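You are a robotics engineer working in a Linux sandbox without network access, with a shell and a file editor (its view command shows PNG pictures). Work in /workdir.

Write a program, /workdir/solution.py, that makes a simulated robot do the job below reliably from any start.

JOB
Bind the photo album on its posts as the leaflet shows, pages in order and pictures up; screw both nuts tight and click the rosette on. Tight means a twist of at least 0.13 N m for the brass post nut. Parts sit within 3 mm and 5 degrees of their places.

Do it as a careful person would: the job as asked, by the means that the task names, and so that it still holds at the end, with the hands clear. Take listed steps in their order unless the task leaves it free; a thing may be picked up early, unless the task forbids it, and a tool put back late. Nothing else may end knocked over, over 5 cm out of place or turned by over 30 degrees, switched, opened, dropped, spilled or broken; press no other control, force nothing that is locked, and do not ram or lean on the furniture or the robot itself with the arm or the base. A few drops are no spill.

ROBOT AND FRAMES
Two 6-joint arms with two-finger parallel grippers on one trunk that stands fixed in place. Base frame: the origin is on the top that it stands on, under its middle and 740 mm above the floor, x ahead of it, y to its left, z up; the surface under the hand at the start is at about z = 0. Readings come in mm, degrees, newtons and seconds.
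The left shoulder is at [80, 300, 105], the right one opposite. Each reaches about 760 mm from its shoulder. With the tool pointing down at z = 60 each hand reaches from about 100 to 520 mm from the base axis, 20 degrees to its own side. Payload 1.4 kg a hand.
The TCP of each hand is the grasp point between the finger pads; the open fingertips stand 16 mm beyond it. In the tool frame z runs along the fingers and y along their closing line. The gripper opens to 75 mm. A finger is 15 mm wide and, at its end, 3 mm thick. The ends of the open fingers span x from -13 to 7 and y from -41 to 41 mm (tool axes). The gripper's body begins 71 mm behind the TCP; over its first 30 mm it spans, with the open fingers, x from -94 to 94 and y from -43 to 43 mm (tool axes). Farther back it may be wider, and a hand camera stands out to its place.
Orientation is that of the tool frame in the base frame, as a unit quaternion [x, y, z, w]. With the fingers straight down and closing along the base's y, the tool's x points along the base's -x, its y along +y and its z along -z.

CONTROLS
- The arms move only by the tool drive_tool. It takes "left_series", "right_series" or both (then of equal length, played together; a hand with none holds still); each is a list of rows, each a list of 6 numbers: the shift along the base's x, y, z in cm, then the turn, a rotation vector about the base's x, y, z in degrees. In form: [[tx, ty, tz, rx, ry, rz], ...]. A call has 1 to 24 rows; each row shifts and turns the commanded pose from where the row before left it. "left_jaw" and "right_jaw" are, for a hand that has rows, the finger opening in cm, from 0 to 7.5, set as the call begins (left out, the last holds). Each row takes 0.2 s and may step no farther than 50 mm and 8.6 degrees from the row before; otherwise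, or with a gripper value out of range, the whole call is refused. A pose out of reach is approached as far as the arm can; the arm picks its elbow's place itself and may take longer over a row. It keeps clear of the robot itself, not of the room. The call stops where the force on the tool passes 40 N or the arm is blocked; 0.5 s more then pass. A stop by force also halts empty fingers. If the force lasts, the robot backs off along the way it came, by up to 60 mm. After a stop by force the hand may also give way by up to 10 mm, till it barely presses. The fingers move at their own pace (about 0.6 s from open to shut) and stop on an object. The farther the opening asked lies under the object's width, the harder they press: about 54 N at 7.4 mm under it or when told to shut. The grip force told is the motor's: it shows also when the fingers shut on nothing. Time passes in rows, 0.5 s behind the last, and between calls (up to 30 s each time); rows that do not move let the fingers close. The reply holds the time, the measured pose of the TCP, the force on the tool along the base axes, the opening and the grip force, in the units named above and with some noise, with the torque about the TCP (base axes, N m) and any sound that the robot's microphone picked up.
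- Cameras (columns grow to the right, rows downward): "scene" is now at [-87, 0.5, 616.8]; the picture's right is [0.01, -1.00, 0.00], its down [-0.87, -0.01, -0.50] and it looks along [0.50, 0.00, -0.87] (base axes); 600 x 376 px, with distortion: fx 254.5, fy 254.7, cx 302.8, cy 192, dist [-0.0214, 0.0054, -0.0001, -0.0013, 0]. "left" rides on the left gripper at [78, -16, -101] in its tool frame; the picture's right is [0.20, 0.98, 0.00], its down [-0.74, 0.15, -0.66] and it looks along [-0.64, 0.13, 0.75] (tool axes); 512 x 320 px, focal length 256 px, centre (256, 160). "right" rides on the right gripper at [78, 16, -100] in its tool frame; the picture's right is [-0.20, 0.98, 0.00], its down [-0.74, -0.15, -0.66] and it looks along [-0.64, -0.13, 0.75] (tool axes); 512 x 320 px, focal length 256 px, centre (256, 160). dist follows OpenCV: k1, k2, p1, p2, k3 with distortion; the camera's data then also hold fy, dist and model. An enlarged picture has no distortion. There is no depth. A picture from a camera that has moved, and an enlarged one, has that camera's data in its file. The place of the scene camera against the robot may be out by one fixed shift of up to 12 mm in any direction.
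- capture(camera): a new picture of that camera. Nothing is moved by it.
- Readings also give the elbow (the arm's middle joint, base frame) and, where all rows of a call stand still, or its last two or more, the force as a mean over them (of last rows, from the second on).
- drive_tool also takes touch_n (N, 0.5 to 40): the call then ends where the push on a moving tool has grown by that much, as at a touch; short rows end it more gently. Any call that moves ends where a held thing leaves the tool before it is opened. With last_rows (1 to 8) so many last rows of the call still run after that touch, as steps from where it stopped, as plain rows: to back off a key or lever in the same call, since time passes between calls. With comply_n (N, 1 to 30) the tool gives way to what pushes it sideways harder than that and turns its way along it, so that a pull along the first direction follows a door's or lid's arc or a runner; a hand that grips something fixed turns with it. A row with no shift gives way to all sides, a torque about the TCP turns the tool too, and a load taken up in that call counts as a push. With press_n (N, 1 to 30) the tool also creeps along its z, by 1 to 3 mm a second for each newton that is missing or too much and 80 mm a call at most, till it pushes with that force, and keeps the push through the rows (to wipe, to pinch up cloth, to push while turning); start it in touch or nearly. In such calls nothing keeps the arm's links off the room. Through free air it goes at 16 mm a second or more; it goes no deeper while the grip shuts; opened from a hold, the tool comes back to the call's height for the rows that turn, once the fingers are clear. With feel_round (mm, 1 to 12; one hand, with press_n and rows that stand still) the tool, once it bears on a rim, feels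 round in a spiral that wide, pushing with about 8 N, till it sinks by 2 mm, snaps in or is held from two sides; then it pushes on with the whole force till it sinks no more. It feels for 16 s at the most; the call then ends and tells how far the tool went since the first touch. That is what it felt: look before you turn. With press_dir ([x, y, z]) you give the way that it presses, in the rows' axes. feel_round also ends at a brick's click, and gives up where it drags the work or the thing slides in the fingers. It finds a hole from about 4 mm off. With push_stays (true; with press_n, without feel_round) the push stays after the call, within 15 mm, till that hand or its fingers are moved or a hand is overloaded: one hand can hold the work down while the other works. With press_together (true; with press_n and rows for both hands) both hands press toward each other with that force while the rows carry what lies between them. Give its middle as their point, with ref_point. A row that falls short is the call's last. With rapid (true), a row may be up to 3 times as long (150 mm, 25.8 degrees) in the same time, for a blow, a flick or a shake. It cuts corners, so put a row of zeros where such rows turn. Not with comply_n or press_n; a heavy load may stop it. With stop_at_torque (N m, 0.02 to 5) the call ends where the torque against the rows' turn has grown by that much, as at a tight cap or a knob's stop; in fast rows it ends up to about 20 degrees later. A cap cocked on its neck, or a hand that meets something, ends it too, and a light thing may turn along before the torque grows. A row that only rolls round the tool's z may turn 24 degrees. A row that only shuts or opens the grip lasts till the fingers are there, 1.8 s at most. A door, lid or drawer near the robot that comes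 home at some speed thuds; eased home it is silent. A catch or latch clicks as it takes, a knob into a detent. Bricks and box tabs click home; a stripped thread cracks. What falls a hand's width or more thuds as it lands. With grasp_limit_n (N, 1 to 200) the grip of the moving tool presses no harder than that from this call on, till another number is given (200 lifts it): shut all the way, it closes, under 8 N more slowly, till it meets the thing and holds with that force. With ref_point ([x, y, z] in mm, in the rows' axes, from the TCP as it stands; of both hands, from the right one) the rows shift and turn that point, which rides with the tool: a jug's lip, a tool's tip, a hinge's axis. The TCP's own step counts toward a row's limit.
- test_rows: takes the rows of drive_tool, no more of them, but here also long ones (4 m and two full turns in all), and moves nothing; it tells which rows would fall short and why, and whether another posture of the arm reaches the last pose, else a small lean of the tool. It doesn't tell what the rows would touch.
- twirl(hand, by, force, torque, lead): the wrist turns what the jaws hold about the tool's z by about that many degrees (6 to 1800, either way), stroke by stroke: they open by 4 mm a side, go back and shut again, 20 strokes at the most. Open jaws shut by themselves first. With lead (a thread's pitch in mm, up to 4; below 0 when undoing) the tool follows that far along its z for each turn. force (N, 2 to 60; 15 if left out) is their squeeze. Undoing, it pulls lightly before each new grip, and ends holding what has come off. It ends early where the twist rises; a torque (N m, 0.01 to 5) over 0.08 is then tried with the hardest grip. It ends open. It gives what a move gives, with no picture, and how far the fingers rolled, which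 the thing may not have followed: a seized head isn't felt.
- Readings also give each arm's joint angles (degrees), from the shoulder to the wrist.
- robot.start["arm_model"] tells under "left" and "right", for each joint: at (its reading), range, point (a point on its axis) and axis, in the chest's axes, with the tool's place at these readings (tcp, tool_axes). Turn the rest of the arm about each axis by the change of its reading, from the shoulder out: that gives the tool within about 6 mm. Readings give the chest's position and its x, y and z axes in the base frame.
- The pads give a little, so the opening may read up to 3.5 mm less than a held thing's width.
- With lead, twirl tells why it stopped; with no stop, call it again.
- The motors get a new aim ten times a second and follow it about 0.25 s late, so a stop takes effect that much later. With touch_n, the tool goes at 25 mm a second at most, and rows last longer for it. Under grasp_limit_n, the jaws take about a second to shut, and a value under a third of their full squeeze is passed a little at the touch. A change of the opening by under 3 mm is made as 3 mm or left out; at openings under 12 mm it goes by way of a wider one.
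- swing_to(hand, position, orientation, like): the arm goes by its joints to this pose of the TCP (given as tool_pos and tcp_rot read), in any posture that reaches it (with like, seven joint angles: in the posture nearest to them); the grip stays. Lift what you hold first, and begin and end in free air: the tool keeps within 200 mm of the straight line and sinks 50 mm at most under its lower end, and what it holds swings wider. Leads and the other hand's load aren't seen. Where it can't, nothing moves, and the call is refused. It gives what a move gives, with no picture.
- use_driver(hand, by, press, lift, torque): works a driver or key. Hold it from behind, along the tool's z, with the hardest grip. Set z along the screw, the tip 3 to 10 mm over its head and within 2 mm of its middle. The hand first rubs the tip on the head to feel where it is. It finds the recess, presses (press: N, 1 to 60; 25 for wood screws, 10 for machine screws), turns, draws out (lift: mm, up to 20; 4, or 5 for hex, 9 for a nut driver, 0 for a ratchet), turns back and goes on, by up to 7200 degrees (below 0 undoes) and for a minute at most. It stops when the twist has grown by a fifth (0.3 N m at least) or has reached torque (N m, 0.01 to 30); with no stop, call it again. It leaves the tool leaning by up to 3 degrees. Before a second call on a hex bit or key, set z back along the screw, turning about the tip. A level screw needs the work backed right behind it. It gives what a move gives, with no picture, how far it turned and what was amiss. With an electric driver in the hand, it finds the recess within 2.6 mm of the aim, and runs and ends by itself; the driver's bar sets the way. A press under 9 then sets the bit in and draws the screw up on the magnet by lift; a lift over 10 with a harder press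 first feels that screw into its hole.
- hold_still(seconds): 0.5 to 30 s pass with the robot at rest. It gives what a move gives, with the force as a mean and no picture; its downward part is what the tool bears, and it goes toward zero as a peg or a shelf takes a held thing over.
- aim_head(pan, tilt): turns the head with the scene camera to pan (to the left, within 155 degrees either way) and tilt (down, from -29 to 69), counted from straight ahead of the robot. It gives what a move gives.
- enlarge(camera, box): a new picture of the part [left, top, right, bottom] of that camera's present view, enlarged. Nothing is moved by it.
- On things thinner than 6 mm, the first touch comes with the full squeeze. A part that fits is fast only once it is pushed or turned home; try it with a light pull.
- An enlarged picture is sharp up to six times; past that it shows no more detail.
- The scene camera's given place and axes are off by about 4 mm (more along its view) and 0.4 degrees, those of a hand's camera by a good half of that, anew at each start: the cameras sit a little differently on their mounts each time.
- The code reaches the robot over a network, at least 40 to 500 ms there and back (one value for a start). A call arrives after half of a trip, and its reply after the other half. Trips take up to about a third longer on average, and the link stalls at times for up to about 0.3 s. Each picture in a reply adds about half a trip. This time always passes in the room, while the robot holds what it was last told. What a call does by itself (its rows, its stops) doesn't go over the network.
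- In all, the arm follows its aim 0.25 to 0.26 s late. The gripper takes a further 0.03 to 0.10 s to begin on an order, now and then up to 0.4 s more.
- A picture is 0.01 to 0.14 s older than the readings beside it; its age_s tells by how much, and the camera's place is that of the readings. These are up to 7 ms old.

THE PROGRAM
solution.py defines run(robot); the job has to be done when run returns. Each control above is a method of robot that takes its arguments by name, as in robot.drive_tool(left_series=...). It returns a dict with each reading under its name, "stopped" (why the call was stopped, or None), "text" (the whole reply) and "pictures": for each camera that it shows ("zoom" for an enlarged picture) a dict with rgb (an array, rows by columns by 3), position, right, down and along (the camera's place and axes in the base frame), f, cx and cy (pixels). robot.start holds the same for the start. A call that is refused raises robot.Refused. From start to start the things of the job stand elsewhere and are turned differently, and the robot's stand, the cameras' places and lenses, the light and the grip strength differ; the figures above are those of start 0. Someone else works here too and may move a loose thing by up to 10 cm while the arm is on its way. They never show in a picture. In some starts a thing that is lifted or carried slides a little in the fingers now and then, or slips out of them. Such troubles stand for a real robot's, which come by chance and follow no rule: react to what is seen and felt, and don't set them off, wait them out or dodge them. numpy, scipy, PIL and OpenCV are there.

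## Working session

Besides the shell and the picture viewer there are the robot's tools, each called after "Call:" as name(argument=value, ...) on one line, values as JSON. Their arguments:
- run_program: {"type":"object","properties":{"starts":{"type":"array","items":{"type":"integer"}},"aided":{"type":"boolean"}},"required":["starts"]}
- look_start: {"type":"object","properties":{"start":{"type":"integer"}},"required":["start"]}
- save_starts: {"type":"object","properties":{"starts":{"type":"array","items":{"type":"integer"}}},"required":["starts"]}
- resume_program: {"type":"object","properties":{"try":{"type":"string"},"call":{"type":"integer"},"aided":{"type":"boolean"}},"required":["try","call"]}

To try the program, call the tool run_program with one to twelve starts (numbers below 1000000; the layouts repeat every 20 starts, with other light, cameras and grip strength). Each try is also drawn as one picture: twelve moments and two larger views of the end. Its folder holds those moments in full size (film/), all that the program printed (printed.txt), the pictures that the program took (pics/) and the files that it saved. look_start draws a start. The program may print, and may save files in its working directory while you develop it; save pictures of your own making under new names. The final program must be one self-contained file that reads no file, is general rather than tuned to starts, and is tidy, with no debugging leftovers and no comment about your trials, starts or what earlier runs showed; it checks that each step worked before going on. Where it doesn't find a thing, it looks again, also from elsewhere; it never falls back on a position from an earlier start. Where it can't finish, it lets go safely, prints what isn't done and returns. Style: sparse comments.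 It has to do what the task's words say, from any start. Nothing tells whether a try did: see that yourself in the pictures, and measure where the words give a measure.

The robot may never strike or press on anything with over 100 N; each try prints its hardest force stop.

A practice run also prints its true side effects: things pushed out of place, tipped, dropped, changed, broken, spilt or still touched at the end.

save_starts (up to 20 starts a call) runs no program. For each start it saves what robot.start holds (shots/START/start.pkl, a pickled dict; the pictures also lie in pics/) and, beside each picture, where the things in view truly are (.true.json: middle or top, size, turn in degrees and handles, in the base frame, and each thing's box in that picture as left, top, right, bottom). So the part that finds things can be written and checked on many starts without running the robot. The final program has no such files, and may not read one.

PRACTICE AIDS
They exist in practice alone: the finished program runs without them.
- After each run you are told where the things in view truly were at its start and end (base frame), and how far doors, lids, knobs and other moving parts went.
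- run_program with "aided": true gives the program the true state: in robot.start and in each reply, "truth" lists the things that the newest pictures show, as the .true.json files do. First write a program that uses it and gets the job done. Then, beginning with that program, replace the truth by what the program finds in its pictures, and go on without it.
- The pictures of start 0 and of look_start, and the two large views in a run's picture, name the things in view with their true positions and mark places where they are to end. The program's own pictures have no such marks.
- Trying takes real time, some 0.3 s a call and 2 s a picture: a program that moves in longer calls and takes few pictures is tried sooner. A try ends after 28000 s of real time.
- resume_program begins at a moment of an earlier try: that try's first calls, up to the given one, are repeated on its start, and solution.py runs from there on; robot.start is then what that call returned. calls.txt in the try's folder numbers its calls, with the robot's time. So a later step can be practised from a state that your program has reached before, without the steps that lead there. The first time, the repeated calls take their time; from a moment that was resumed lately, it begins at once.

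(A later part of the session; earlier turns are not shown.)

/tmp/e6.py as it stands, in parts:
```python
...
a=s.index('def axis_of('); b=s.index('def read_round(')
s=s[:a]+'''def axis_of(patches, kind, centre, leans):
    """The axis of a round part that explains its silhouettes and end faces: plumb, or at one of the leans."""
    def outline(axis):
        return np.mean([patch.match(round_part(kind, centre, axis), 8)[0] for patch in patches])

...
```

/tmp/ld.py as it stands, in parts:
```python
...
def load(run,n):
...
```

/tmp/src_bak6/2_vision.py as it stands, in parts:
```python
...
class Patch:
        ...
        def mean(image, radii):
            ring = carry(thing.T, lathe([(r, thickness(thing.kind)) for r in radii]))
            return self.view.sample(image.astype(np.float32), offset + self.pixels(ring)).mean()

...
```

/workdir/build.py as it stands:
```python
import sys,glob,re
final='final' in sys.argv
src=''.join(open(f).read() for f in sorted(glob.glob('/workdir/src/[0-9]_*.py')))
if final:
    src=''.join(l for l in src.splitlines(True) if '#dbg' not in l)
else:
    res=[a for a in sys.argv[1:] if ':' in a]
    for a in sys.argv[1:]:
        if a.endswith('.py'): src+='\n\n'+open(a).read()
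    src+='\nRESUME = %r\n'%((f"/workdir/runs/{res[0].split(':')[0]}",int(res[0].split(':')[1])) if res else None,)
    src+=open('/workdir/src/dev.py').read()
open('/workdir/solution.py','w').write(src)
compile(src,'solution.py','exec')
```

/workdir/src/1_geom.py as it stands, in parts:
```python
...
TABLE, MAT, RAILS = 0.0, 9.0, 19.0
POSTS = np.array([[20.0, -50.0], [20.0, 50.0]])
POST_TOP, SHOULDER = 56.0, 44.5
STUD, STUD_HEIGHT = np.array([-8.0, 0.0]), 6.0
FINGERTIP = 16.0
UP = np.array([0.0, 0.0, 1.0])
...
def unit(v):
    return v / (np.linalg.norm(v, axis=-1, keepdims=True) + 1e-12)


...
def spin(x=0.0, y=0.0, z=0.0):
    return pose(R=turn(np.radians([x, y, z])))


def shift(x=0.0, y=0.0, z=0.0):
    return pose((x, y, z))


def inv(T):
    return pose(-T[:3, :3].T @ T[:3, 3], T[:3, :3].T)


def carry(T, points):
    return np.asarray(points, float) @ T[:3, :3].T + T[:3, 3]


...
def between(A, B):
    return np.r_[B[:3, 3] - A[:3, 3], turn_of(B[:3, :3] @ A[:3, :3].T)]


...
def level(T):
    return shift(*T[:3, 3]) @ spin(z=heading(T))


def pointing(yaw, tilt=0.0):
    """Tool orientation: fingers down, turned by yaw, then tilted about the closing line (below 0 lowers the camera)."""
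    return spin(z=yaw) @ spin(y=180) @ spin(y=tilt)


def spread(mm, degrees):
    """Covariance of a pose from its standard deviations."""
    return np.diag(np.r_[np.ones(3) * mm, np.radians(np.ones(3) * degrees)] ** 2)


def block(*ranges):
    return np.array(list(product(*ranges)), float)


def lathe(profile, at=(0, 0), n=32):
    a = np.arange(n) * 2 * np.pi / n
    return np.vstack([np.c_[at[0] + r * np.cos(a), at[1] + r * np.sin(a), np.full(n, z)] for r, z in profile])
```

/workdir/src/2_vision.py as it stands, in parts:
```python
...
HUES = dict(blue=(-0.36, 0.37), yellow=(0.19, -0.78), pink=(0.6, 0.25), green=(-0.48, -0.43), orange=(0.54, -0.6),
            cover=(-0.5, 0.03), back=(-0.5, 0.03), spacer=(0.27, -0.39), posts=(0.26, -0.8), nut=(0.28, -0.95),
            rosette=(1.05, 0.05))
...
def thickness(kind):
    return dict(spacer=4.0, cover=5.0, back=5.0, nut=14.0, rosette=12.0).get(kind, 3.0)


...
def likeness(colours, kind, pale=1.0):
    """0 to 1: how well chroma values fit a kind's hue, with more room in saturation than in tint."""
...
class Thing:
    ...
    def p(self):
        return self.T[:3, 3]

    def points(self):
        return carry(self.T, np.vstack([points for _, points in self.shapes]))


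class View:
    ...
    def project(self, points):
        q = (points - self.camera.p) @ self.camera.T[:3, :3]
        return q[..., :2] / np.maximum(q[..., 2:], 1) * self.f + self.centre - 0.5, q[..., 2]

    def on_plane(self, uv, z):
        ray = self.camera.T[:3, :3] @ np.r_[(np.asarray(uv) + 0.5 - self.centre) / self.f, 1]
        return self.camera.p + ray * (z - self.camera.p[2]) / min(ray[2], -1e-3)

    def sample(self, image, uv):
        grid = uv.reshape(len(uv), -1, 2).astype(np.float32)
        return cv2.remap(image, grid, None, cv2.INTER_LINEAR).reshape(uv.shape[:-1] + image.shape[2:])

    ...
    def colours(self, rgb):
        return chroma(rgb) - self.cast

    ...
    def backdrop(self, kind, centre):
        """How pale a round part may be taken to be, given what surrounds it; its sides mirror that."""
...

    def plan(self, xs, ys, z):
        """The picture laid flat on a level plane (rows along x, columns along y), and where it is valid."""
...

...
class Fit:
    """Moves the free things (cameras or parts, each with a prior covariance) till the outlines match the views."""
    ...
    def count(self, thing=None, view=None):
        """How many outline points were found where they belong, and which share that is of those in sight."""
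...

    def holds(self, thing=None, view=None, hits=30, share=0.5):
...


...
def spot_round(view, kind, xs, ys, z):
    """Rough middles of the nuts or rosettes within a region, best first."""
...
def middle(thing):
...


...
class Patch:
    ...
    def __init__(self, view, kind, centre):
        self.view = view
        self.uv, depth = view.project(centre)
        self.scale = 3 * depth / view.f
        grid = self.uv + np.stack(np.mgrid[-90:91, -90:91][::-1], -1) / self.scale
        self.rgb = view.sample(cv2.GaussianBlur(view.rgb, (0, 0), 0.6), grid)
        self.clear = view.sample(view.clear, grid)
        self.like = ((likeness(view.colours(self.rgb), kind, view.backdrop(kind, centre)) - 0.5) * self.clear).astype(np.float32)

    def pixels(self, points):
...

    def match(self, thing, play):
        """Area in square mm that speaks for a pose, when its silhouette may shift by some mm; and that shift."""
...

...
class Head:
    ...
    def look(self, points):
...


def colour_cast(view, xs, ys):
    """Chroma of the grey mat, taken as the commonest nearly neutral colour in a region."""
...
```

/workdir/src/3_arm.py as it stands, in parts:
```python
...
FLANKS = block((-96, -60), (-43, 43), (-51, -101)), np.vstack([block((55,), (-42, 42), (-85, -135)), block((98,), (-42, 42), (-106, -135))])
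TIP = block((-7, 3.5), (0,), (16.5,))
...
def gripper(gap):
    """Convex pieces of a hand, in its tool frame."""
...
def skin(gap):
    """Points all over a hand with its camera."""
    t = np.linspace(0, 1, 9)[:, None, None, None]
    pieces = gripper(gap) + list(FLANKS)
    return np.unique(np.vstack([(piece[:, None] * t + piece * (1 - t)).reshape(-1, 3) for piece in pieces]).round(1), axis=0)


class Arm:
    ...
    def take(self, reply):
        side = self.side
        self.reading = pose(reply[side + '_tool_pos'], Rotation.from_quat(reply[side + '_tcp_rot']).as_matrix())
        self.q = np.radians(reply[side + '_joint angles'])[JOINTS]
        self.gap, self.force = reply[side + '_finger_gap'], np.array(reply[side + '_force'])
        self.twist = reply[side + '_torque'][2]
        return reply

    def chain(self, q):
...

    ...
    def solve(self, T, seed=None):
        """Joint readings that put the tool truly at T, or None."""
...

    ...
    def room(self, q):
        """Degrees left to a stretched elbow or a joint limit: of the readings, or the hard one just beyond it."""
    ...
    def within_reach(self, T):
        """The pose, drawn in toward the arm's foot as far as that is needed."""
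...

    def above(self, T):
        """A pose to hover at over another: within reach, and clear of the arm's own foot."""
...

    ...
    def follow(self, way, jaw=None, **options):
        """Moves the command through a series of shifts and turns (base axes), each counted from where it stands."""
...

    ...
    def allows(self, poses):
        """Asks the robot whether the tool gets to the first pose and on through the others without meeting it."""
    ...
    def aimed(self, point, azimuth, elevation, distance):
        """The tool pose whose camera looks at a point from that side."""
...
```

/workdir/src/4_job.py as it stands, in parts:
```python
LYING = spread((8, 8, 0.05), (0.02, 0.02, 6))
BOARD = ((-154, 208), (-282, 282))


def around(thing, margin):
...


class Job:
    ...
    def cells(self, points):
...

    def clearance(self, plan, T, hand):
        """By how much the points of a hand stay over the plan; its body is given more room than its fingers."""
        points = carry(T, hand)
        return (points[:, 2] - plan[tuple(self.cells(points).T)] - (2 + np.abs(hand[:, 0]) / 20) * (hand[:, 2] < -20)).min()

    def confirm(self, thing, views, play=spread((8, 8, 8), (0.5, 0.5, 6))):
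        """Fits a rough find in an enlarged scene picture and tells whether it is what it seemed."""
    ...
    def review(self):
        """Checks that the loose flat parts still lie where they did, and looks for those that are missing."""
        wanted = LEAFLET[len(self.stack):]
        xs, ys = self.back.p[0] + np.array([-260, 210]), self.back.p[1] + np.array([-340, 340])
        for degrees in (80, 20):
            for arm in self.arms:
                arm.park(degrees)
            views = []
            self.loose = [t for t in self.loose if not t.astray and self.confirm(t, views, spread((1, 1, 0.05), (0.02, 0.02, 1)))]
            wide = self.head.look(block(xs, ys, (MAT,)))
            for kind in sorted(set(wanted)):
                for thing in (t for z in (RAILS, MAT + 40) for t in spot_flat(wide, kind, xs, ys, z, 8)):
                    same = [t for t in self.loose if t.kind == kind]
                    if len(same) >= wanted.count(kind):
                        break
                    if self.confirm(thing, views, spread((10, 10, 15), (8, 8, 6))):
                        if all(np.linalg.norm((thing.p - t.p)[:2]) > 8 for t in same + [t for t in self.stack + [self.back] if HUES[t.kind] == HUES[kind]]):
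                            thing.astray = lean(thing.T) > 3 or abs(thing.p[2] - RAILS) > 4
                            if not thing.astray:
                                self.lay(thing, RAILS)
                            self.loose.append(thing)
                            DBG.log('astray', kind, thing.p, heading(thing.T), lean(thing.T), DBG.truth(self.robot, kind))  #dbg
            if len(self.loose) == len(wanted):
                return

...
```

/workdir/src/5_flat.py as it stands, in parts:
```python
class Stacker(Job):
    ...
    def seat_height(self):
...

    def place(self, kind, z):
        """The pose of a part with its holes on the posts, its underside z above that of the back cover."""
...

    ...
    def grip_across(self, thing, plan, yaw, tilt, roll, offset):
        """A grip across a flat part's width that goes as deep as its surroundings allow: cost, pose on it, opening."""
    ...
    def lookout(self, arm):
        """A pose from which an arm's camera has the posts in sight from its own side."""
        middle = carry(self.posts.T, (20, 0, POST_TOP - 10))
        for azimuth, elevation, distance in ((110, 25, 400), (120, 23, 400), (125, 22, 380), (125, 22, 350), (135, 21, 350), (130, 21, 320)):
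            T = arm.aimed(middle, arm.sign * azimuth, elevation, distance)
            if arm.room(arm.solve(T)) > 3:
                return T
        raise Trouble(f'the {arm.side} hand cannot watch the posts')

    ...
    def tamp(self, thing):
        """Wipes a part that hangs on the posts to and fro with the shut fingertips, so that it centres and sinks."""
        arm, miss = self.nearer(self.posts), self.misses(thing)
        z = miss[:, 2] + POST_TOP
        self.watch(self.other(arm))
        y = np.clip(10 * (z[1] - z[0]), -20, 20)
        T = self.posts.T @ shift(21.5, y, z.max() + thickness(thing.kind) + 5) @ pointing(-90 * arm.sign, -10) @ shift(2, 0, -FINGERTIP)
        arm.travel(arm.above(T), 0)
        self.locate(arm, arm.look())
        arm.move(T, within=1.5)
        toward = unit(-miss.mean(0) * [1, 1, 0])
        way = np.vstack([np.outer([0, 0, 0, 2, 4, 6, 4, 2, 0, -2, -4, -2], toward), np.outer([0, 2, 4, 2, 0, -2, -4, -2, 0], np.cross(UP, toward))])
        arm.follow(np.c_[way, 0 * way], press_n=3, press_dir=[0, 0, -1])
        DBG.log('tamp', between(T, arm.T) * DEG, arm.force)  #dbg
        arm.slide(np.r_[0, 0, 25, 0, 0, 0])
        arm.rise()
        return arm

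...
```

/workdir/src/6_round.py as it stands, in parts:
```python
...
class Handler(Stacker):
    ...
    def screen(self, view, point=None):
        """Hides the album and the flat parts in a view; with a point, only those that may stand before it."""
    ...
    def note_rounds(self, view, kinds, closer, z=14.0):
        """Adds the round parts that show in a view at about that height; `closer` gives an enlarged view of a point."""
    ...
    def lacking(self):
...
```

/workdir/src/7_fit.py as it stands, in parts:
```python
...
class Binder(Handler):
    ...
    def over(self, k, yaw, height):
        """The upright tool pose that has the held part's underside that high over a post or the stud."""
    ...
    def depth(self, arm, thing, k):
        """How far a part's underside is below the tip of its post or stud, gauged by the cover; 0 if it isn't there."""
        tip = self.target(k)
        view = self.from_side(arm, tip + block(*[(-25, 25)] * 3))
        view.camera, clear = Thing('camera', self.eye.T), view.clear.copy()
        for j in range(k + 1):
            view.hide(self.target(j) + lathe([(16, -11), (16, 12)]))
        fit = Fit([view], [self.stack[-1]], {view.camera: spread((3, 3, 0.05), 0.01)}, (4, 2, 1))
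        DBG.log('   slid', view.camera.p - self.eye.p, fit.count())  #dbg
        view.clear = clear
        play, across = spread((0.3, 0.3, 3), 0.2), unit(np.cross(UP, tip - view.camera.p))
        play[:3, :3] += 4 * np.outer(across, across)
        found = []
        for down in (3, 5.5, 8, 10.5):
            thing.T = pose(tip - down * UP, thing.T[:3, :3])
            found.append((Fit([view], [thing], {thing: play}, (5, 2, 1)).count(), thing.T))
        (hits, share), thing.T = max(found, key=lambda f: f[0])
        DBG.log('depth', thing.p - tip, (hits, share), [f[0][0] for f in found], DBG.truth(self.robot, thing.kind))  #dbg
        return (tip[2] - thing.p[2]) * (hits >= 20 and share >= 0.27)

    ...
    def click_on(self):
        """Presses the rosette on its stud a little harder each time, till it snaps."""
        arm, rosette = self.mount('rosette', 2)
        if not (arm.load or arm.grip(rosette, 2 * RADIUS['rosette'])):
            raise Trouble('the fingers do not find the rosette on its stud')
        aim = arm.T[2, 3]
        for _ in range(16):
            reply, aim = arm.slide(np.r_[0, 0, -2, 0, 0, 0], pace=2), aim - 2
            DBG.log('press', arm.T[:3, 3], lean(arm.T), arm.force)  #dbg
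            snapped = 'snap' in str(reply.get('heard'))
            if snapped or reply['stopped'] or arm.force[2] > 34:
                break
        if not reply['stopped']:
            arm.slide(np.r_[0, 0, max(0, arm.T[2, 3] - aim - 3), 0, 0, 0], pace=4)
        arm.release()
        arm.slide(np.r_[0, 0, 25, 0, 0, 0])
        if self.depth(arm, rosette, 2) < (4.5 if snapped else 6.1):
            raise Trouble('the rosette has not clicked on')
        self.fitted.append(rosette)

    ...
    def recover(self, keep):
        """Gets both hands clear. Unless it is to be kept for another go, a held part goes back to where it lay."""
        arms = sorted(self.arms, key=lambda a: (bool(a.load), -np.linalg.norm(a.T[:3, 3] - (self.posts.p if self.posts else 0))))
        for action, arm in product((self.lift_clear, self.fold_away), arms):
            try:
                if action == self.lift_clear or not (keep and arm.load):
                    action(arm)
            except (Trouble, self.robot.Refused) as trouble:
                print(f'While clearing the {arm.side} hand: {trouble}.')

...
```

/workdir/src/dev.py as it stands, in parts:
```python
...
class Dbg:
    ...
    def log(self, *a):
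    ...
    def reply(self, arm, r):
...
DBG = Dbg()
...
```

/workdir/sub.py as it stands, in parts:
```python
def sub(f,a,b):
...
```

```bash
cd /workdir; cp -r src /tmp/src_bak8; cat sub.py; for f in src/[0-9]_*.py; do awk -v f=$(basename $f) 'length>120 && !/#dbg/ {print f":"NR": "$0}' $f; done
```

```text
def sub(f,a,b):
    f='/workdir/src/'+f
    s=open(f).read(); assert s.count(a)==1,(f,s.count(a),a); open(f,'w').write(s.replace(a,b))
2_vision.py:31:         return [('body', lathe([(10.25, 5), (10.25, 13.2), (9.5, 14)])), ('body', lathe([(6, 0), (6, 5)])), ('hole', lathe([(2.7, 14)], n=16))]
2_vision.py:56:     return np.clip((along / pale - 0.35) / 0.35, 0, 1) * np.clip((richest - along) / 0.5, 0, 1) * np.exp(-0.5 * across ** 2)
2_vision.py:203:         step = (like[:, 1:-11] + like[:, 3:-9] - like[:, 9:-3] - like[:, 11:-1]) / 2 * (clear[:, 1:-11] & clear[:, 11:-1])
2_vision.py:319:     score = cv2.filter2D(like.astype(np.float32), -1, disc / disc.sum() - 1.5 * ring / ring.sum(), borderType=cv2.BORDER_CONSTANT)
2_vision.py:349:         self.like = ((likeness(view.colours(self.rgb), kind, view.backdrop(kind, centre)) - 0.5) * self.clear).astype(np.float32)
2_vision.py:358:             cv2.fillConvexPoly(mask, cv2.convexHull((16 * self.pixels(carry(thing.T, points))).astype(np.int32)), 1, shift=4)
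2_vision.py:408:         thing.T = max((thing.T @ spin(z=a) for a in range(0, 30, 3)), key=lambda T: patches[-1].match(Thing(kind, T), 8)[0])
2_vision.py:426:             for xs, along, weight in (((3 - w, w - 4), ys, 1), ((-w - 7, w + 7), ys, -0.8), ((0,), (-71, 71), 2), ((0,), (-83, 83), -2)):
2_vision.py:428:                 score += weight * view.sample(like, q[..., :2] / np.maximum(q[..., 2:], 1) * view.f + view.centre).sum(1)
3_arm.py:7: FLANKS = block((-96, -60), (-43, 43), (-51, -101)), np.vstack([block((55,), (-42, 42), (-85, -135)), block((98,), (-42, 42), (-106, -135))])
3_arm.py:28:         root = np.vstack([block((-60, 8), (h,), (-62,)), block((-60,), (h,), (-37,)), block((-60, 3), (h + 29,), (-62, -48))])
3_arm.py:38:     return np.unique(np.vstack([(piece[:, None] * t + piece * (1 - t)).reshape(-1, 3) for piece in pieces]).round(1), axis=0)
3_arm.py:86:         torque = np.array([(np.cross(UP, centres - pivots[i]) @ axes[i] * weights)[max(i - 1, 0):].sum() for i in range(6)])
3_arm.py:224:         """Eases the tips off what they press on, shuts the fingers and tells by their opening whether they have the part."""
3_arm.py:270:         return self.follow(np.outer(quick, d) + np.c_[swing * np.cos(angle), swing * np.sin(angle), 6.5 * (quick - t), np.zeros((22, 3))])
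3_arm.py:305:         poses = [self.chain(self.q + (q - self.q) * t)[0] for t in np.interp(marks * cost[-1], cost, np.linspace(0, 1, 200))]
4_job.py:39:         pieces += [carry(t.T, lathe([(3, thickness('cover') + STUD_HEIGHT)], STUD)) for t in self.stack if t.kind == 'cover']
4_job.py:55:         return (points[:, 2] - plan[tuple(self.cells(points).T)] - (2 + np.abs(hand[:, 0]) / 20) * (hand[:, 2] < -20)).min()
4_job.py:100:         Fit(views, things, {self.head.camera: spread((0.1, 0.1, 10), (0.5, 0.5, 0.01)), **{t: LYING for t in things}}, (3, 2, 1, 1))
4_job.py:103:         self.fixtures = [carry(self.board, block(*BOARD, (MAT,))), carry(self.board, block((-37, 37), (-84, 84), (RAILS,)))]
4_job.py:120:             self.loose = [t for t in self.loose if not t.astray and self.confirm(t, views, spread((1, 1, 0.05), (0.02, 0.02, 1)))]
4_job.py:128:                         if all(np.linalg.norm((thing.p - t.p)[:2]) > 8 for t in same + [t for t in self.stack + [self.back] if HUES[t.kind] == HUES[kind]]):
4_job.py:145:             if all(view.sample(brass, view.project(carry(T, near + (x, y, 0)))[0]).mean(1).max() > 0.5 for x, y in POSTS):
4_job.py:185:         for x, y, yaw, tilt in ((0, 150, 90, -10), (-20, 90, 50, 0), (-60, 200, 10, -20), (10, 130, 105, 5), (-90, 100, 60, -30), (40, 160, 90, -25)):
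4_job.py:193:                         arm.cast[:] = colour_cast(view, self.back.p[0] + np.array([-150, 180]), self.back.p[1] + np.array([-270, 270]))
5_flat.py:26:             cost = rise / 2 + 3 * max(0, rise - 5) + 20 / spare + abs(tilt) * (0.1 if tilt < 0 else 0.3) + abs(offset) * 0.15 + abs(roll)
5_flat.py:36:         for cost, G, opening, yaw in sorted((self.grip_across(thing, plan, *way) + (way[0],) for way in ways), key=lambda c: c[0]):
5_flat.py:54:         for azimuth, elevation, distance in ((110, 25, 400), (120, 23, 400), (125, 22, 380), (125, 22, 350), (135, 21, 350), (130, 21, 320)):
5_flat.py:92:         Fit(views, [top, self.posts], {self.eye: spread(3, 0.3), top: spread((1, 1, 1), 0.3), self.posts: spread((1, 1, 0.005), (0.005, 0.005, 0.5))}, (4, 2))
5_flat.py:93:         fit = Fit(views, [top, self.posts], {self.eye: spread(2, 0.1), top: spread(2, 1), self.posts: spread((1, 1, 0.005), (0.005, 0.005, 0.5))}, (1.5, 1, 1))
5_flat.py:98:             self.posts.T = shift(z=self.posts.p[2] - top.p[2]) @ level(top.T) @ inv(self.place(top.kind, 0)) @ self.posts.T
5_flat.py:156:             if all(fit.holds(thing, view, *((15, 0.12) if rough else (30, 0.4))) for view in views) and fit.holds(hits=70, share=0.33):
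5_flat.py:197:             d = between(arm.T, self.place(thing.kind, z.mean()) @ inv(self.hold)) * [gain, gain, 1, 0.9, 0.9, gain] + np.r_[0, 0, stride, 0, 0, 0]
5_flat.py:239:         T = self.posts.T @ shift(21.5, y, z.max() + thickness(thing.kind) + 5) @ pointing(-90 * arm.sign, -10) @ shift(2, 0, -FINGERTIP)
5_flat.py:244:         way = np.vstack([np.outer([0, 0, 0, 2, 4, 6, 4, 2, 0, -2, -4, -2], toward), np.outer([0, 2, 4, 2, 0, -2, -4, -2, 0], np.cross(UP, toward))])
6_round.py:68:             self.note_rounds(self.head.look(around(self.stack[-1], 25)), self.lacking(), self.head.look, MAT + self.seat_height() + 8)
6_round.py:83:             poses += [arm.within_reach(self.board @ shift(x, arm.sign * y, 140) @ pointing(-arm.sign * 45, 0)) for x, y in ((30, 0), (40, 160))]
6_round.py:102:         """For a part given in the tool's frame: how many grips remain at best, and the tilt to set it down at for that."""
6_round.py:107:         left = np.select([~free, angle < 24, on_edge, angle > 172], [9, 1 + angle / 40, 2 + np.abs(angle - 90) / 40, 3], 9)
6_round.py:123:                     low = min(held.points()[:, 2].min() - 2 * (thing.kind == 'rosette'), carry(pointing(yaw, t), TIP)[:, 2].min() - 1.5)
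6_round.py:163:             if arm.allows([arm.above(T), shift(z=25) @ T, T, shift(*spare * unit((arm.pivots[0] - thing.p) * [1, 1, 0] - 60 * UP)) @ T]):
6_round.py:181:         spots = spot_round(view, thing.kind, was[0] + np.array([-14, 14]), was[1] + np.array([-14, 14]), was[2]) if steep else []
6_round.py:239:             self.note_rounds(self.screen(self.head.look(middle(thing) + block((-70, 70), (-70, 70), (0,)))), [kind], self.head.look)
7_fit.py:71:         return max((arm.within_reach(T @ pointing(yaw + a)) for a in (0, 20, 40, 60)), key=lambda P: min(2.5, arm.room(arm.solve(P))))
7_fit.py:75:         yaw = max((-105, -90, -120, -135, -75), key=lambda a: min(4, *(arm.room(arm.solve(self.over(k, a, h))) for h in (0, 16))))
7_fit.py:250:         arms = sorted(self.arms, key=lambda a: (bool(a.load), -np.linalg.norm(a.T[:3, 3] - (self.posts.p if self.posts else 0))))
7_fit.py:262:         steps += [('the first nut', self.fit_nut, 0), ('the second nut', self.fit_nut, 1), ('the rosette', self.click_on)]
7_fit.py:276:         print('Not done: ' + ', '.join(step[0] for step in steps[self.done:]) + '.' if self.done < len(steps) else 'The album is bound.')
```

```bash
cd /workdir; cat > /tmp/tidy.py <<'E'
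from sub import sub
V,A,J,F,R,B='2_vision.py','3_arm.py','4_job.py','5_flat.py','6_round.py','7_fit.py'
sub(V,"""        return [('body', lathe([(10.25, 5), (10.25, 13.2), (9.5, 14)])), ('body', lathe([(6, 0), (6, 5)])), ('hole', lathe([(2.7, 14)], n=16))]
""","""        head, collar = lathe([(10.25, 5), (10.25, 13.2), (9.5, 14)]), lathe([(6, 0), (6, 5)])
        return [('body', head), ('body', collar), ('hole', lathe([(2.7, 14)], n=16))]
""")
sub(V,"""    return np.clip((along / pale - 0.35) / 0.35, 0, 1) * np.clip((richest - along) / 0.5, 0, 1) * np.exp(-0.5 * across ** 2)
""","""    saturation = np.clip((along / pale - 0.35) / 0.35, 0, 1) * np.clip((richest - along) / 0.5, 0, 1)
    return saturation * np.exp(-0.5 * across ** 2)
""")
sub(V,"""        step = (like[:, 1:-11] + like[:, 3:-9] - like[:, 9:-3] - like[:, 11:-1]) / 2 * (clear[:, 1:-11] & clear[:, 11:-1])
""","""        visible = clear[:, 1:-11] & clear[:, 11:-1]
        step = (like[:, 1:-11] + like[:, 3:-9] - like[:, 9:-3] - like[:, 11:-1]) / 2 * visible
""")
sub(V,"""    score = cv2.filter2D(like.astype(np.float32), -1, disc / disc.sum() - 1.5 * ring / ring.sum(), borderType=cv2.BORDER_CONSTANT)
""","""    weights = disc / disc.sum() - 1.5 * ring / ring.sum()
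    score = cv2.filter2D(like.astype(np.float32), -1, weights, borderType=cv2.BORDER_CONSTANT)
""")
sub(V,"""        self.clear = view.sample(view.clear, grid)
        self.like = ((likeness(view.colours(self.rgb), kind, view.backdrop(kind, centre)) - 0.5) * self.clear).astype(np.float32)
""","""        like = likeness(view.colours(self.rgb), kind, view.backdrop(kind, centre))
        self.like = ((like - 0.5) * view.sample(view.clear, grid)).astype(np.float32)
""")
sub(V,"""            cv2.fillConvexPoly(mask, cv2.convexHull((16 * self.pixels(carry(thing.T, points))).astype(np.int32)), 1, shift=4)
""","""            hull = cv2.convexHull((16 * self.pixels(carry(thing.T, points))).astype(np.int32))
            cv2.fillConvexPoly(mask, hull, 1, shift=4)
""")
sub(V,"""        thing.T = max((thing.T @ spin(z=a) for a in range(0, 30, 3)), key=lambda T: patches[-1].match(Thing(kind, T), 8)[0])
""","""        turned = [thing.T @ spin(z=a) for a in range(0, 30, 3)]
        thing.T = max(turned, key=lambda T: patches[-1].match(Thing(kind, T), 8)[0])
""")
sub(V,"""            for xs, along, weight in (((3 - w, w - 4), ys, 1), ((-w - 7, w + 7), ys, -0.8), ((0,), (-71, 71), 2), ((0,), (-83, 83), -2)):
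""","""            probes = ((3 - w, w - 4), ys, 1), ((-w - 7, w + 7), ys, -0.8), ((0,), (-71, 71), 2), ((0,), (-83, 83), -2)
            for xs, along, weight in probes:
""")
sub(V,"""                score += weight * view.sample(like, q[..., :2] / np.maximum(q[..., 2:], 1) * view.f + view.centre).sum(1)
""","""                uv = q[..., :2] / np.maximum(q[..., 2:], 1) * view.f + view.centre
                score += weight * view.sample(like, uv).sum(1)
""")
sub(V,"""    def on_plane(self, uv, z):
        ray = self.camera.T[:3, :3] @ np.r_[(np.asarray(uv) + 0.5 - self.centre) / self.f, 1]
        return self.camera.p + ray * (z - self.camera.p[2]) / min(ray[2], -1e-3)

""","")
sub(A,"""FLANKS = block((-96, -60), (-43, 43), (-51, -101)), np.vstack([block((55,), (-42, 42), (-85, -135)), block((98,), (-42, 42), (-106, -135))])
""","""FLANKS = (block((-96, -60), (-43, 43), (-51, -101)),
          np.vstack([block((55,), (-42, 42), (-85, -135)), block((98,), (-42, 42), (-106, -135))]))
""")
sub(A,"""        root = np.vstack([block((-60, 8), (h,), (-62,)), block((-60,), (h,), (-37,)), block((-60, 3), (h + 29,), (-62, -48))])
""","""        root = np.vstack([block((-60, 8), (h,), (-62,)), block((-60,), (h,), (-37,)),
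                          block((-60, 3), (h + 29,), (-62, -48))])
""")
sub(A,"""    pieces = gripper(gap) + list(FLANKS)
    return np.unique(np.vstack([(piece[:, None] * t + piece * (1 - t)).reshape(-1, 3) for piece in pieces]).round(1), axis=0)
""","""    points = [(piece[:, None] * t + piece * (1 - t)).reshape(-1, 3) for piece in gripper(gap) + list(FLANKS)]
    return np.unique(np.vstack(points).round(1), axis=0)
""")
sub(A,"""        torque = np.array([(np.cross(UP, centres - pivots[i]) @ axes[i] * weights)[max(i - 1, 0):].sum() for i in range(6)])
""","""        torque = np.array([(np.cross(UP, centres - pivots[i]) @ axes[i] * weights)[max(i - 1, 0):].sum()
                           for i in range(6)])
""")
sub(A,"""Eases the tips off what they press on, shuts the fingers and tells by their opening whether they have the part.""","""Eases the tips off what they press on, shuts them and tells by the opening whether they have the part.""")
sub(A,"""        return self.follow(np.outer(quick, d) + np.c_[swing * np.cos(angle), swing * np.sin(angle), 6.5 * (quick - t), np.zeros((22, 3))])
""","""        detour = np.c_[swing * np.cos(angle), swing * np.sin(angle), 6.5 * (quick - t), np.zeros((22, 3))]
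        return self.follow(np.outer(quick, d) + detour)
""")
sub(A,"""        poses = [self.chain(self.q + (q - self.q) * t)[0] for t in np.interp(marks * cost[-1], cost, np.linspace(0, 1, 200))]
""","""        shares = np.interp(marks * cost[-1], cost, np.linspace(0, 1, 200))
        poses = [self.chain(self.q + (q - self.q) * t)[0] for t in shares]
""")
sub(A,"""        self.twist = reply[side + '_torque'][2]
""","""        self.twist = reply[side + '_torque'][2]  #dbg
""")
sub(J,"""        pieces += [carry(t.T, lathe([(3, thickness('cover') + STUD_HEIGHT)], STUD)) for t in self.stack if t.kind == 'cover']
""","""        stud = lathe([(3, thickness('cover') + STUD_HEIGHT)], STUD)
        pieces += [carry(t.T, stud) for t in self.stack if t.kind == 'cover']
""")
sub(J,"""        points = carry(T, hand)
        return (points[:, 2] - plan[tuple(self.cells(points).T)] - (2 + np.abs(hand[:, 0]) / 20) * (hand[:, 2] < -20)).min()
""","""        points, room = carry(T, hand), (2 + np.abs(hand[:, 0]) / 20) * (hand[:, 2] < -20)
        return (points[:, 2] - plan[tuple(self.cells(points).T)] - room).min()
""")
sub(J,"""        Fit(views, things, {self.head.camera: spread((0.1, 0.1, 10), (0.5, 0.5, 0.01)), **{t: LYING for t in things}}, (3, 2, 1, 1))
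""","""        free = {self.head.camera: spread((0.1, 0.1, 10), (0.5, 0.5, 0.01)), **{t: LYING for t in things}}
        Fit(views, things, free, (3, 2, 1, 1))
""")
sub(J,"""        self.fixtures = [carry(self.board, block(*BOARD, (MAT,))), carry(self.board, block((-37, 37), (-84, 84), (RAILS,)))]
""","""        self.fixtures = [carry(self.board, block(*BOARD, (MAT,))), carry(self.board, block(*NEST, (RAILS,)))]
""")
sub(J,"""BOARD = ((-154, 208), (-282, 282))
""","""BOARD, NEST = ((-154, 208), (-282, 282)), ((-37, 37), (-84, 84))
""")
sub(J,"""            views = []
            self.loose = [t for t in self.loose if not t.astray and self.confirm(t, views, spread((1, 1, 0.05), (0.02, 0.02, 1)))]
""","""            views, play = [], spread((1, 1, 0.05), (0.02, 0.02, 1))
            self.loose = [t for t in self.loose if not t.astray and self.confirm(t, views, play)]
""")
sub(J,"""                        if all(np.linalg.norm((thing.p - t.p)[:2]) > 8 for t in same + [t for t in self.stack + [self.back] if HUES[t.kind] == HUES[kind]]):
""","""                        alike = same + [t for t in self.stack + [self.back] if HUES[t.kind] == HUES[kind]]
                        if all(np.linalg.norm((thing.p - t.p)[:2]) > 8 for t in alike):
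""")
sub(J,"""            if all(view.sample(brass, view.project(carry(T, near + (x, y, 0)))[0]).mean(1).max() > 0.5 for x, y in POSTS):
""","""            columns = [view.project(carry(T, near + (x, y, 0)))[0] for x, y in POSTS]
            if all(view.sample(brass, uv).mean(1).max() > 0.5 for uv in columns):
""")
sub(J,"""        for x, y, yaw, tilt in ((0, 150, 90, -10), (-20, 90, 50, 0), (-60, 200, 10, -20), (10, 130, 105, 5), (-90, 100, 60, -30), (40, 160, 90, -25)):
""","""        for x, y, yaw, tilt in ((0, 150, 90, -10), (-20, 90, 50, 0), (-60, 200, 10, -20),
                                (10, 130, 105, 5), (-90, 100, 60, -30), (40, 160, 90, -25)):
""")
sub(J,"""                        arm.cast[:] = colour_cast(view, self.back.p[0] + np.array([-150, 180]), self.back.p[1] + np.array([-270, 270]))
""","""                        arm.cast[:] = colour_cast(view, *(self.back.p[:2, None] + [[-150, 180], [-270, 270]]))
""")
sub(F,"""            cost = rise / 2 + 3 * max(0, rise - 5) + 20 / spare + abs(tilt) * (0.1 if tilt < 0 else 0.3) + abs(offset) * 0.15 + abs(roll)
""","""            cost = (rise / 2 + 3 * max(0, rise - 5) + 20 / spare
                    + abs(tilt) * (0.1 if tilt < 0 else 0.3) + abs(offset) * 0.15 + abs(roll))
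""")
sub(F,"""        for cost, G, opening, yaw in sorted((self.grip_across(thing, plan, *way) + (way[0],) for way in ways), key=lambda c: c[0]):
""","""        grips = [self.grip_across(thing, plan, *way) + (way[0],) for way in ways]
        for cost, G, opening, yaw in sorted(grips, key=lambda c: c[0]):
""")
sub(F,"""        middle = carry(self.posts.T, (20, 0, POST_TOP - 10))
        for azimuth, elevation, distance in ((110, 25, 400), (120, 23, 400), (125, 22, 380), (125, 22, 350), (135, 21, 350), (130, 21, 320)):
            T = arm.aimed(middle, arm.sign""","""        centre = carry(self.posts.T, (20, 0, POST_TOP - 10))
        for azimuth, elevation, distance in ((110, 25, 400), (120, 23, 400), (125, 22, 380),
                                             (125, 22, 350), (135, 21, 350), (130, 21, 320)):
            T = arm.aimed(centre, arm.sign""")
sub(F,"""        Fit(views, [top, self.posts], {self.eye: spread(3, 0.3), top: spread((1, 1, 1), 0.3), self.posts: spread((1, 1, 0.005), (0.005, 0.005, 0.5))}, (4, 2))
        fit = Fit(views, [top, self.posts], {self.eye: spread(2, 0.1), top: spread(2, 1), self.posts: spread((1, 1, 0.005), (0.005, 0.005, 0.5))}, (1.5, 1, 1))
""","""        things, nested = [top, self.posts], spread((1, 1, 0.005), (0.005, 0.005, 0.5))
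        Fit(views, things, {self.eye: spread(3, 0.3), top: spread(1, 0.3), self.posts: nested}, (4, 2))
        fit = Fit(views, things, {self.eye: spread(2, 0.1), top: spread(2, 1), self.posts: nested}, (1.5, 1, 1))
""")
sub(F,"""            self.posts.T = shift(z=self.posts.p[2] - top.p[2]) @ level(top.T) @ inv(self.place(top.kind, 0)) @ self.posts.T
""","""            lowered = shift(z=self.posts.p[2] - top.p[2]) @ level(top.T)
            self.posts.T = lowered @ inv(self.place(top.kind, 0)) @ self.posts.T
""")
sub(F,"""            if all(fit.holds(thing, view, *((15, 0.12) if rough else (30, 0.4))) for view in views) and fit.holds(hits=70, share=0.33):
""","""            least = (15, 0.12) if rough else (30, 0.4)
            if all(fit.holds(thing, view, *least) for view in views) and fit.holds(hits=70, share=0.33):
""")
sub(F,"""            d = between(arm.T, self.place(thing.kind, z.mean()) @ inv(self.hold)) * [gain, gain, 1, 0.9, 0.9, gain] + np.r_[0, 0, stride, 0, 0, 0]
""","""            centred = self.place(thing.kind, z.mean()) @ inv(self.hold)
            d = between(arm.T, centred) * [gain, gain, 1, 0.9, 0.9, gain] + np.r_[0, 0, stride, 0, 0, 0]
""")
sub(F,"""        y = np.clip(10 * (z[1] - z[0]), -20, 20)
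        T = self.posts.T @ shift(21.5, y, z.max() + thickness(thing.kind) + 5) @ pointing(-90 * arm.sign, -10) @ shift(2, 0, -FINGERTIP)
""","""        spot = shift(21.5, np.clip(10 * (z[1] - z[0]), -20, 20), z.max() + thickness(thing.kind) + 5)
        T = self.posts.T @ spot @ pointing(-90 * arm.sign, -10) @ shift(2, 0, -FINGERTIP)
""")
sub(F,"""        way = np.vstack([np.outer([0, 0, 0, 2, 4, 6, 4, 2, 0, -2, -4, -2], toward), np.outer([0, 2, 4, 2, 0, -2, -4, -2, 0], np.cross(UP, toward))])
""","""        way = np.vstack([np.outer([0, 0, 0, 2, 4, 6, 4, 2, 0, -2, -4, -2], toward),
                         np.outer([0, 2, 4, 2, 0, -2, -4, -2, 0], np.cross(UP, toward))])
""")
sub(R,"""            self.note_rounds(self.head.look(around(self.stack[-1], 25)), self.lacking(), self.head.look, MAT + self.seat_height() + 8)
""","""            view = self.head.look(around(self.stack[-1], 25))
            self.note_rounds(view, self.lacking(), self.head.look, MAT + self.seat_height() + 8)
""")
sub(R,"""pointing(-arm.sign * 45, 0)) for x, y in ((30, 0), (40, 160))]
""","""pointing(-arm.sign * 45, 0))
                      for x, y in ((30, 0), (40, 160))]
""")
sub(R,"""For a part given in the tool's frame: how many grips remain at best, and the tilt to set it down at for that.""","""For a part given in the tool's frame: how many grips remain at best, and the tilt to set it down at.""")
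sub(R,"""        left = np.select([~free, angle < 24, on_edge, angle > 172], [9, 1 + angle / 40, 2 + np.abs(angle - 90) / 40, 3], 9)
""","""        left = np.select([~free, angle < 24, on_edge, angle > 172],
                         [9, 1 + angle / 40, 2 + np.abs(angle - 90) / 40, 3], 9)
""")
sub(R,"""                    low = min(held.points()[:, 2].min() - 2 * (thing.kind == 'rosette'), carry(pointing(yaw, t), TIP)[:, 2].min() - 1.5)
""","""                    low = min(held.points()[:, 2].min() - 2 * (thing.kind == 'rosette'),
                              carry(pointing(yaw, t), TIP)[:, 2].min() - 1.5)
""")
sub(R,"""            if arm.allows([arm.above(T), shift(z=25) @ T, T, shift(*spare * unit((arm.pivots[0] - thing.p) * [1, 1, 0] - 60 * UP)) @ T]):
""","""            inward = unit((arm.pivots[0] - thing.p) * [1, 1, 0] - 60 * UP)
            if arm.allows([arm.above(T), shift(z=25) @ T, T, shift(*spare * inward) @ T]):
""")
sub(R,"""        spots = spot_round(view, thing.kind, was[0] + np.array([-14, 14]), was[1] + np.array([-14, 14]), was[2]) if steep else []
""","""        spots = spot_round(view, thing.kind, *(was[:2, None] + [-14, 14]), was[2]) if steep else []
""")
sub(R,"""            self.note_rounds(self.screen(self.head.look(middle(thing) + block((-70, 70), (-70, 70), (0,)))), [kind], self.head.look)
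""","""            view = self.head.look(middle(thing) + block((-70, 70), (-70, 70), (0,)))
            self.note_rounds(self.screen(view), [kind], self.head.look)
""")
sub(B,"""        return max((arm.within_reach(T @ pointing(yaw + a)) for a in (0, 20, 40, 60)), key=lambda P: min(2.5, arm.room(arm.solve(P))))
""","""        poses = [arm.within_reach(T @ pointing(yaw + a)) for a in (0, 20, 40, 60)]
        return max(poses, key=lambda P: min(2.5, arm.room(arm.solve(P))))
""")
sub(B,"""        yaw = max((-105, -90, -120, -135, -75), key=lambda a: min(4, *(arm.room(arm.solve(self.over(k, a, h))) for h in (0, 16))))
""","""        yaw = max((-105, -90, -120, -135, -75),
                  key=lambda a: min(4, *(arm.room(arm.solve(self.over(k, a, h))) for h in (0, 16))))
""")
sub(B,"""        arms = sorted(self.arms, key=lambda a: (bool(a.load), -np.linalg.norm(a.T[:3, 3] - (self.posts.p if self.posts else 0))))
""","""        album = self.posts.p if self.posts else 0
        arms = sorted(self.arms, key=lambda a: (bool(a.load), -np.linalg.norm(a.T[:3, 3] - album)))
""")
sub(B,"""        steps += [('the first nut', self.fit_nut, 0), ('the second nut', self.fit_nut, 1), ('the rosette', self.click_on)]
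""","""        steps += [('the first nut', self.fit_nut, 0), ('the second nut', self.fit_nut, 1)]
        steps += [('the rosette', self.click_on)]
""")
sub(B,"""        print('Not done: ' + ', '.join(step[0] for step in steps[self.done:]) + '.' if self.done < len(steps) else 'The album is bound.')
""","""        undone = ', '.join(step[0] for step in steps[self.done:])
        print(f'Not done: {undone}.' if undone else 'The album is bound.')
""")
sub(B,"""        fit = Fit([view], [self.stack[-1]], {view.camera: spread((3, 3, 0.05), 0.01)}, (4, 2, 1))
        DBG.log('   slid', view.camera.p - self.eye.p, fit.count())  #dbg
""","""        Fit([view], [self.stack[-1]], {view.camera: spread((3, 3, 0.05), 0.01)}, (4, 2, 1))
        DBG.log('   slid', view.camera.p - self.eye.p)  #dbg
""")
E
python3 /tmp/tidy.py && python3 build.py final && python3 /tmp/lint.py; cat replay.py; sed -n 85,132p src/dev.py
```

```text
unused def run
1952 lines; >120: 0 >130: 0 max 120 docstrings 110 comments 1
[]
"""replay.py RUNDIR [upto] [old] [from=STATE_RUNDIR:N]"""
import sys,pickle,os,shutil
run=sys.argv[1];d=f'/workdir/runs/{run}'
src=open(d+'/solution.py' if 'old' in sys.argv else '/workdir/solution.py').read()
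G={'__name__':'sol'};exec(compile(src,'solution.py','exec'),G)
old=pickle.load(open(d+'/rec.pkl','rb'))
nums=[int(a) for a in sys.argv[2:] if a.isdigit()]
fr=[a[5:] for a in sys.argv if a.startswith('from=')]
if fr:
    r,_,n=fr[0].rpartition(':');G['RESUME']=(f'/workdir/runs/{r or run}',int(n))
elif 'old' not in sys.argv: G['RESUME']=None
shutil.rmtree('/tmp/ov',ignore_errors=True);os.makedirs('/tmp/ov')
G['DBG'].draw='/tmp/ov'
class R:
    class Refused(Exception):pass
    def __getattr__(s,n): raise SystemExit('end of record')
G['_run'](G['Recorder'](R(),old,min([len(old)-1]+nums)))
class Recorder:
    def __init__(self, robot, old=None, upto=0):
        self.robot, self.Refused = robot, robot.Refused
        self.old, self.upto = old, upto
        self.start = old[0] if old else robot.start
        self.calls = [self.start]

    def __getattr__(self, name):
        def call(**kw):
            DBG.n += 1
            if DBG.n <= self.upto:
                was, _, r = self.old[DBG.n]
                if was != name: raise SystemExit(f'replay out of step at {DBG.n}: {was} vs {name}')
                if r.get('pictures'):
                    r = dict(r, pictures={c: dict(p, rgb=cv2.imdecode(p['rgb'], 1)) for c, p in r['pictures'].items()})
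            else:
                try:
                    r = getattr(self.robot, name)(**kw)
                except self.Refused as e:
                    r = {'refused': str(e)}
            DBG.t = r.get('time_s', DBG.t)
            s = dict(r)
            if r.get('pictures'):
                s['pictures'] = {c: dict(p, rgb=cv2.imencode('.png', p['rgb'])[1]) for c, p in r['pictures'].items()} if DBG.draw is None else None
            self.calls.append((name, kw, s))
            if 'refused' in r:
                DBG.log('REFUSED', name, r['refused']); raise self.Refused(r['refused'])
            return r
        return call


_run = run
def run(robot):
    import io, sys
    old = pickle.load(open(RESUME[0] + '/rec.pkl', 'rb')) if RESUME else None
    rec = Recorder(robot, old, RESUME[1] if RESUME else 0)
    out, buf = sys.stdout, io.StringIO()
    sys.stdout = buf
    t = time.time()
    try:
        _run(rec)
    except BaseException:
        traceback.print_exc(file=buf)
    finally:
        sys.stdout = out
        pickle.dump(rec.calls, open('rec.pkl', 'wb'))
        open('log.txt', 'w').write(buf.getvalue())
        print(buf.getvalue()[-150:], f'real {time.time() - t:.0f}s')
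```

```bash
cd /workdir; python3 - <<'E'
from sub import sub
B='7_fit.py'
sub(B,"""            except (Trouble, self.robot.Refused) as trouble:
                print(f'While""","""            except Exception as trouble:
                print(f'While""")
sub(B,"""            except (Trouble, self.robot.Refused) as trouble:
                print(f'Trouble with""","""            except Exception as trouble:
                print(f'Trouble with""")
sub(B,"(4.5 if snapped else 6.1)","(4.5 if snapped else 5.6)")
E
python3 build.py final; python3 /tmp/lint.py
cat > /tmp/same.py <<'E'
import sys,pickle,cv2,numpy as np,time
G={'__name__':'sol'};exec(compile(open('/workdir/solution.py').read(),'solution.py','exec'),G)
old=pickle.load(open(f'/workdir/runs/{sys.argv[1]}/rec.pkl','rb'))
class R:
    class Refused(Exception):pass
    start=old[0]; n=0; worst=0
    def __getattr__(s,name):
        def call(**kw):
            R.n+=1
            was,k,r=old[R.n]
            if was!=name or set(k)!=set(kw): raise SystemExit(f'out of step {R.n} {was} {name}')
            for key in k:
                if not isinstance(k[key],str):
                    if np.shape(k[key])!=np.shape(kw[key]): raise SystemExit(f'shape {R.n}')
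                    R.worst=max(R.worst,np.abs(np.array(k[key],float)-np.array(kw[key],float)).max())
            if 'refused' in r: raise R.Refused(r['refused'])
            if r.get('pictures'): r=dict(r,pictures={c:dict(p,rgb=cv2.imdecode(p['rgb'],1)) for c,p in r['pictures'].items()})
            return r
        return call
t=time.time()
try: G['run'](R())
finally: print(sys.argv[1],R.n,'of',len(old)-1,'worst',R.worst,round(time.time()-t),'s')
E
(OMP_NUM_THREADS=1 python3 /tmp/same.py 056_start138 & OMP_NUM_THREADS=1 python3 /tmp/same.py 056_start134; wait) 2>&1 | tail -20
```

```text
unused def run
1952 lines; >120: 0 >130: 0 max 120 docstrings 110 comments 1
[]
The album is bound.
056_start134 1039 of 1039 worst 0 94 s
Trouble with the rosette: the rosette part slipped out of the fingers.
Trouble with the rosette: the rosette part slipped out of the fingers.
The album is bound.
056_start138 1197 of 1197 worst 0 117 s
```

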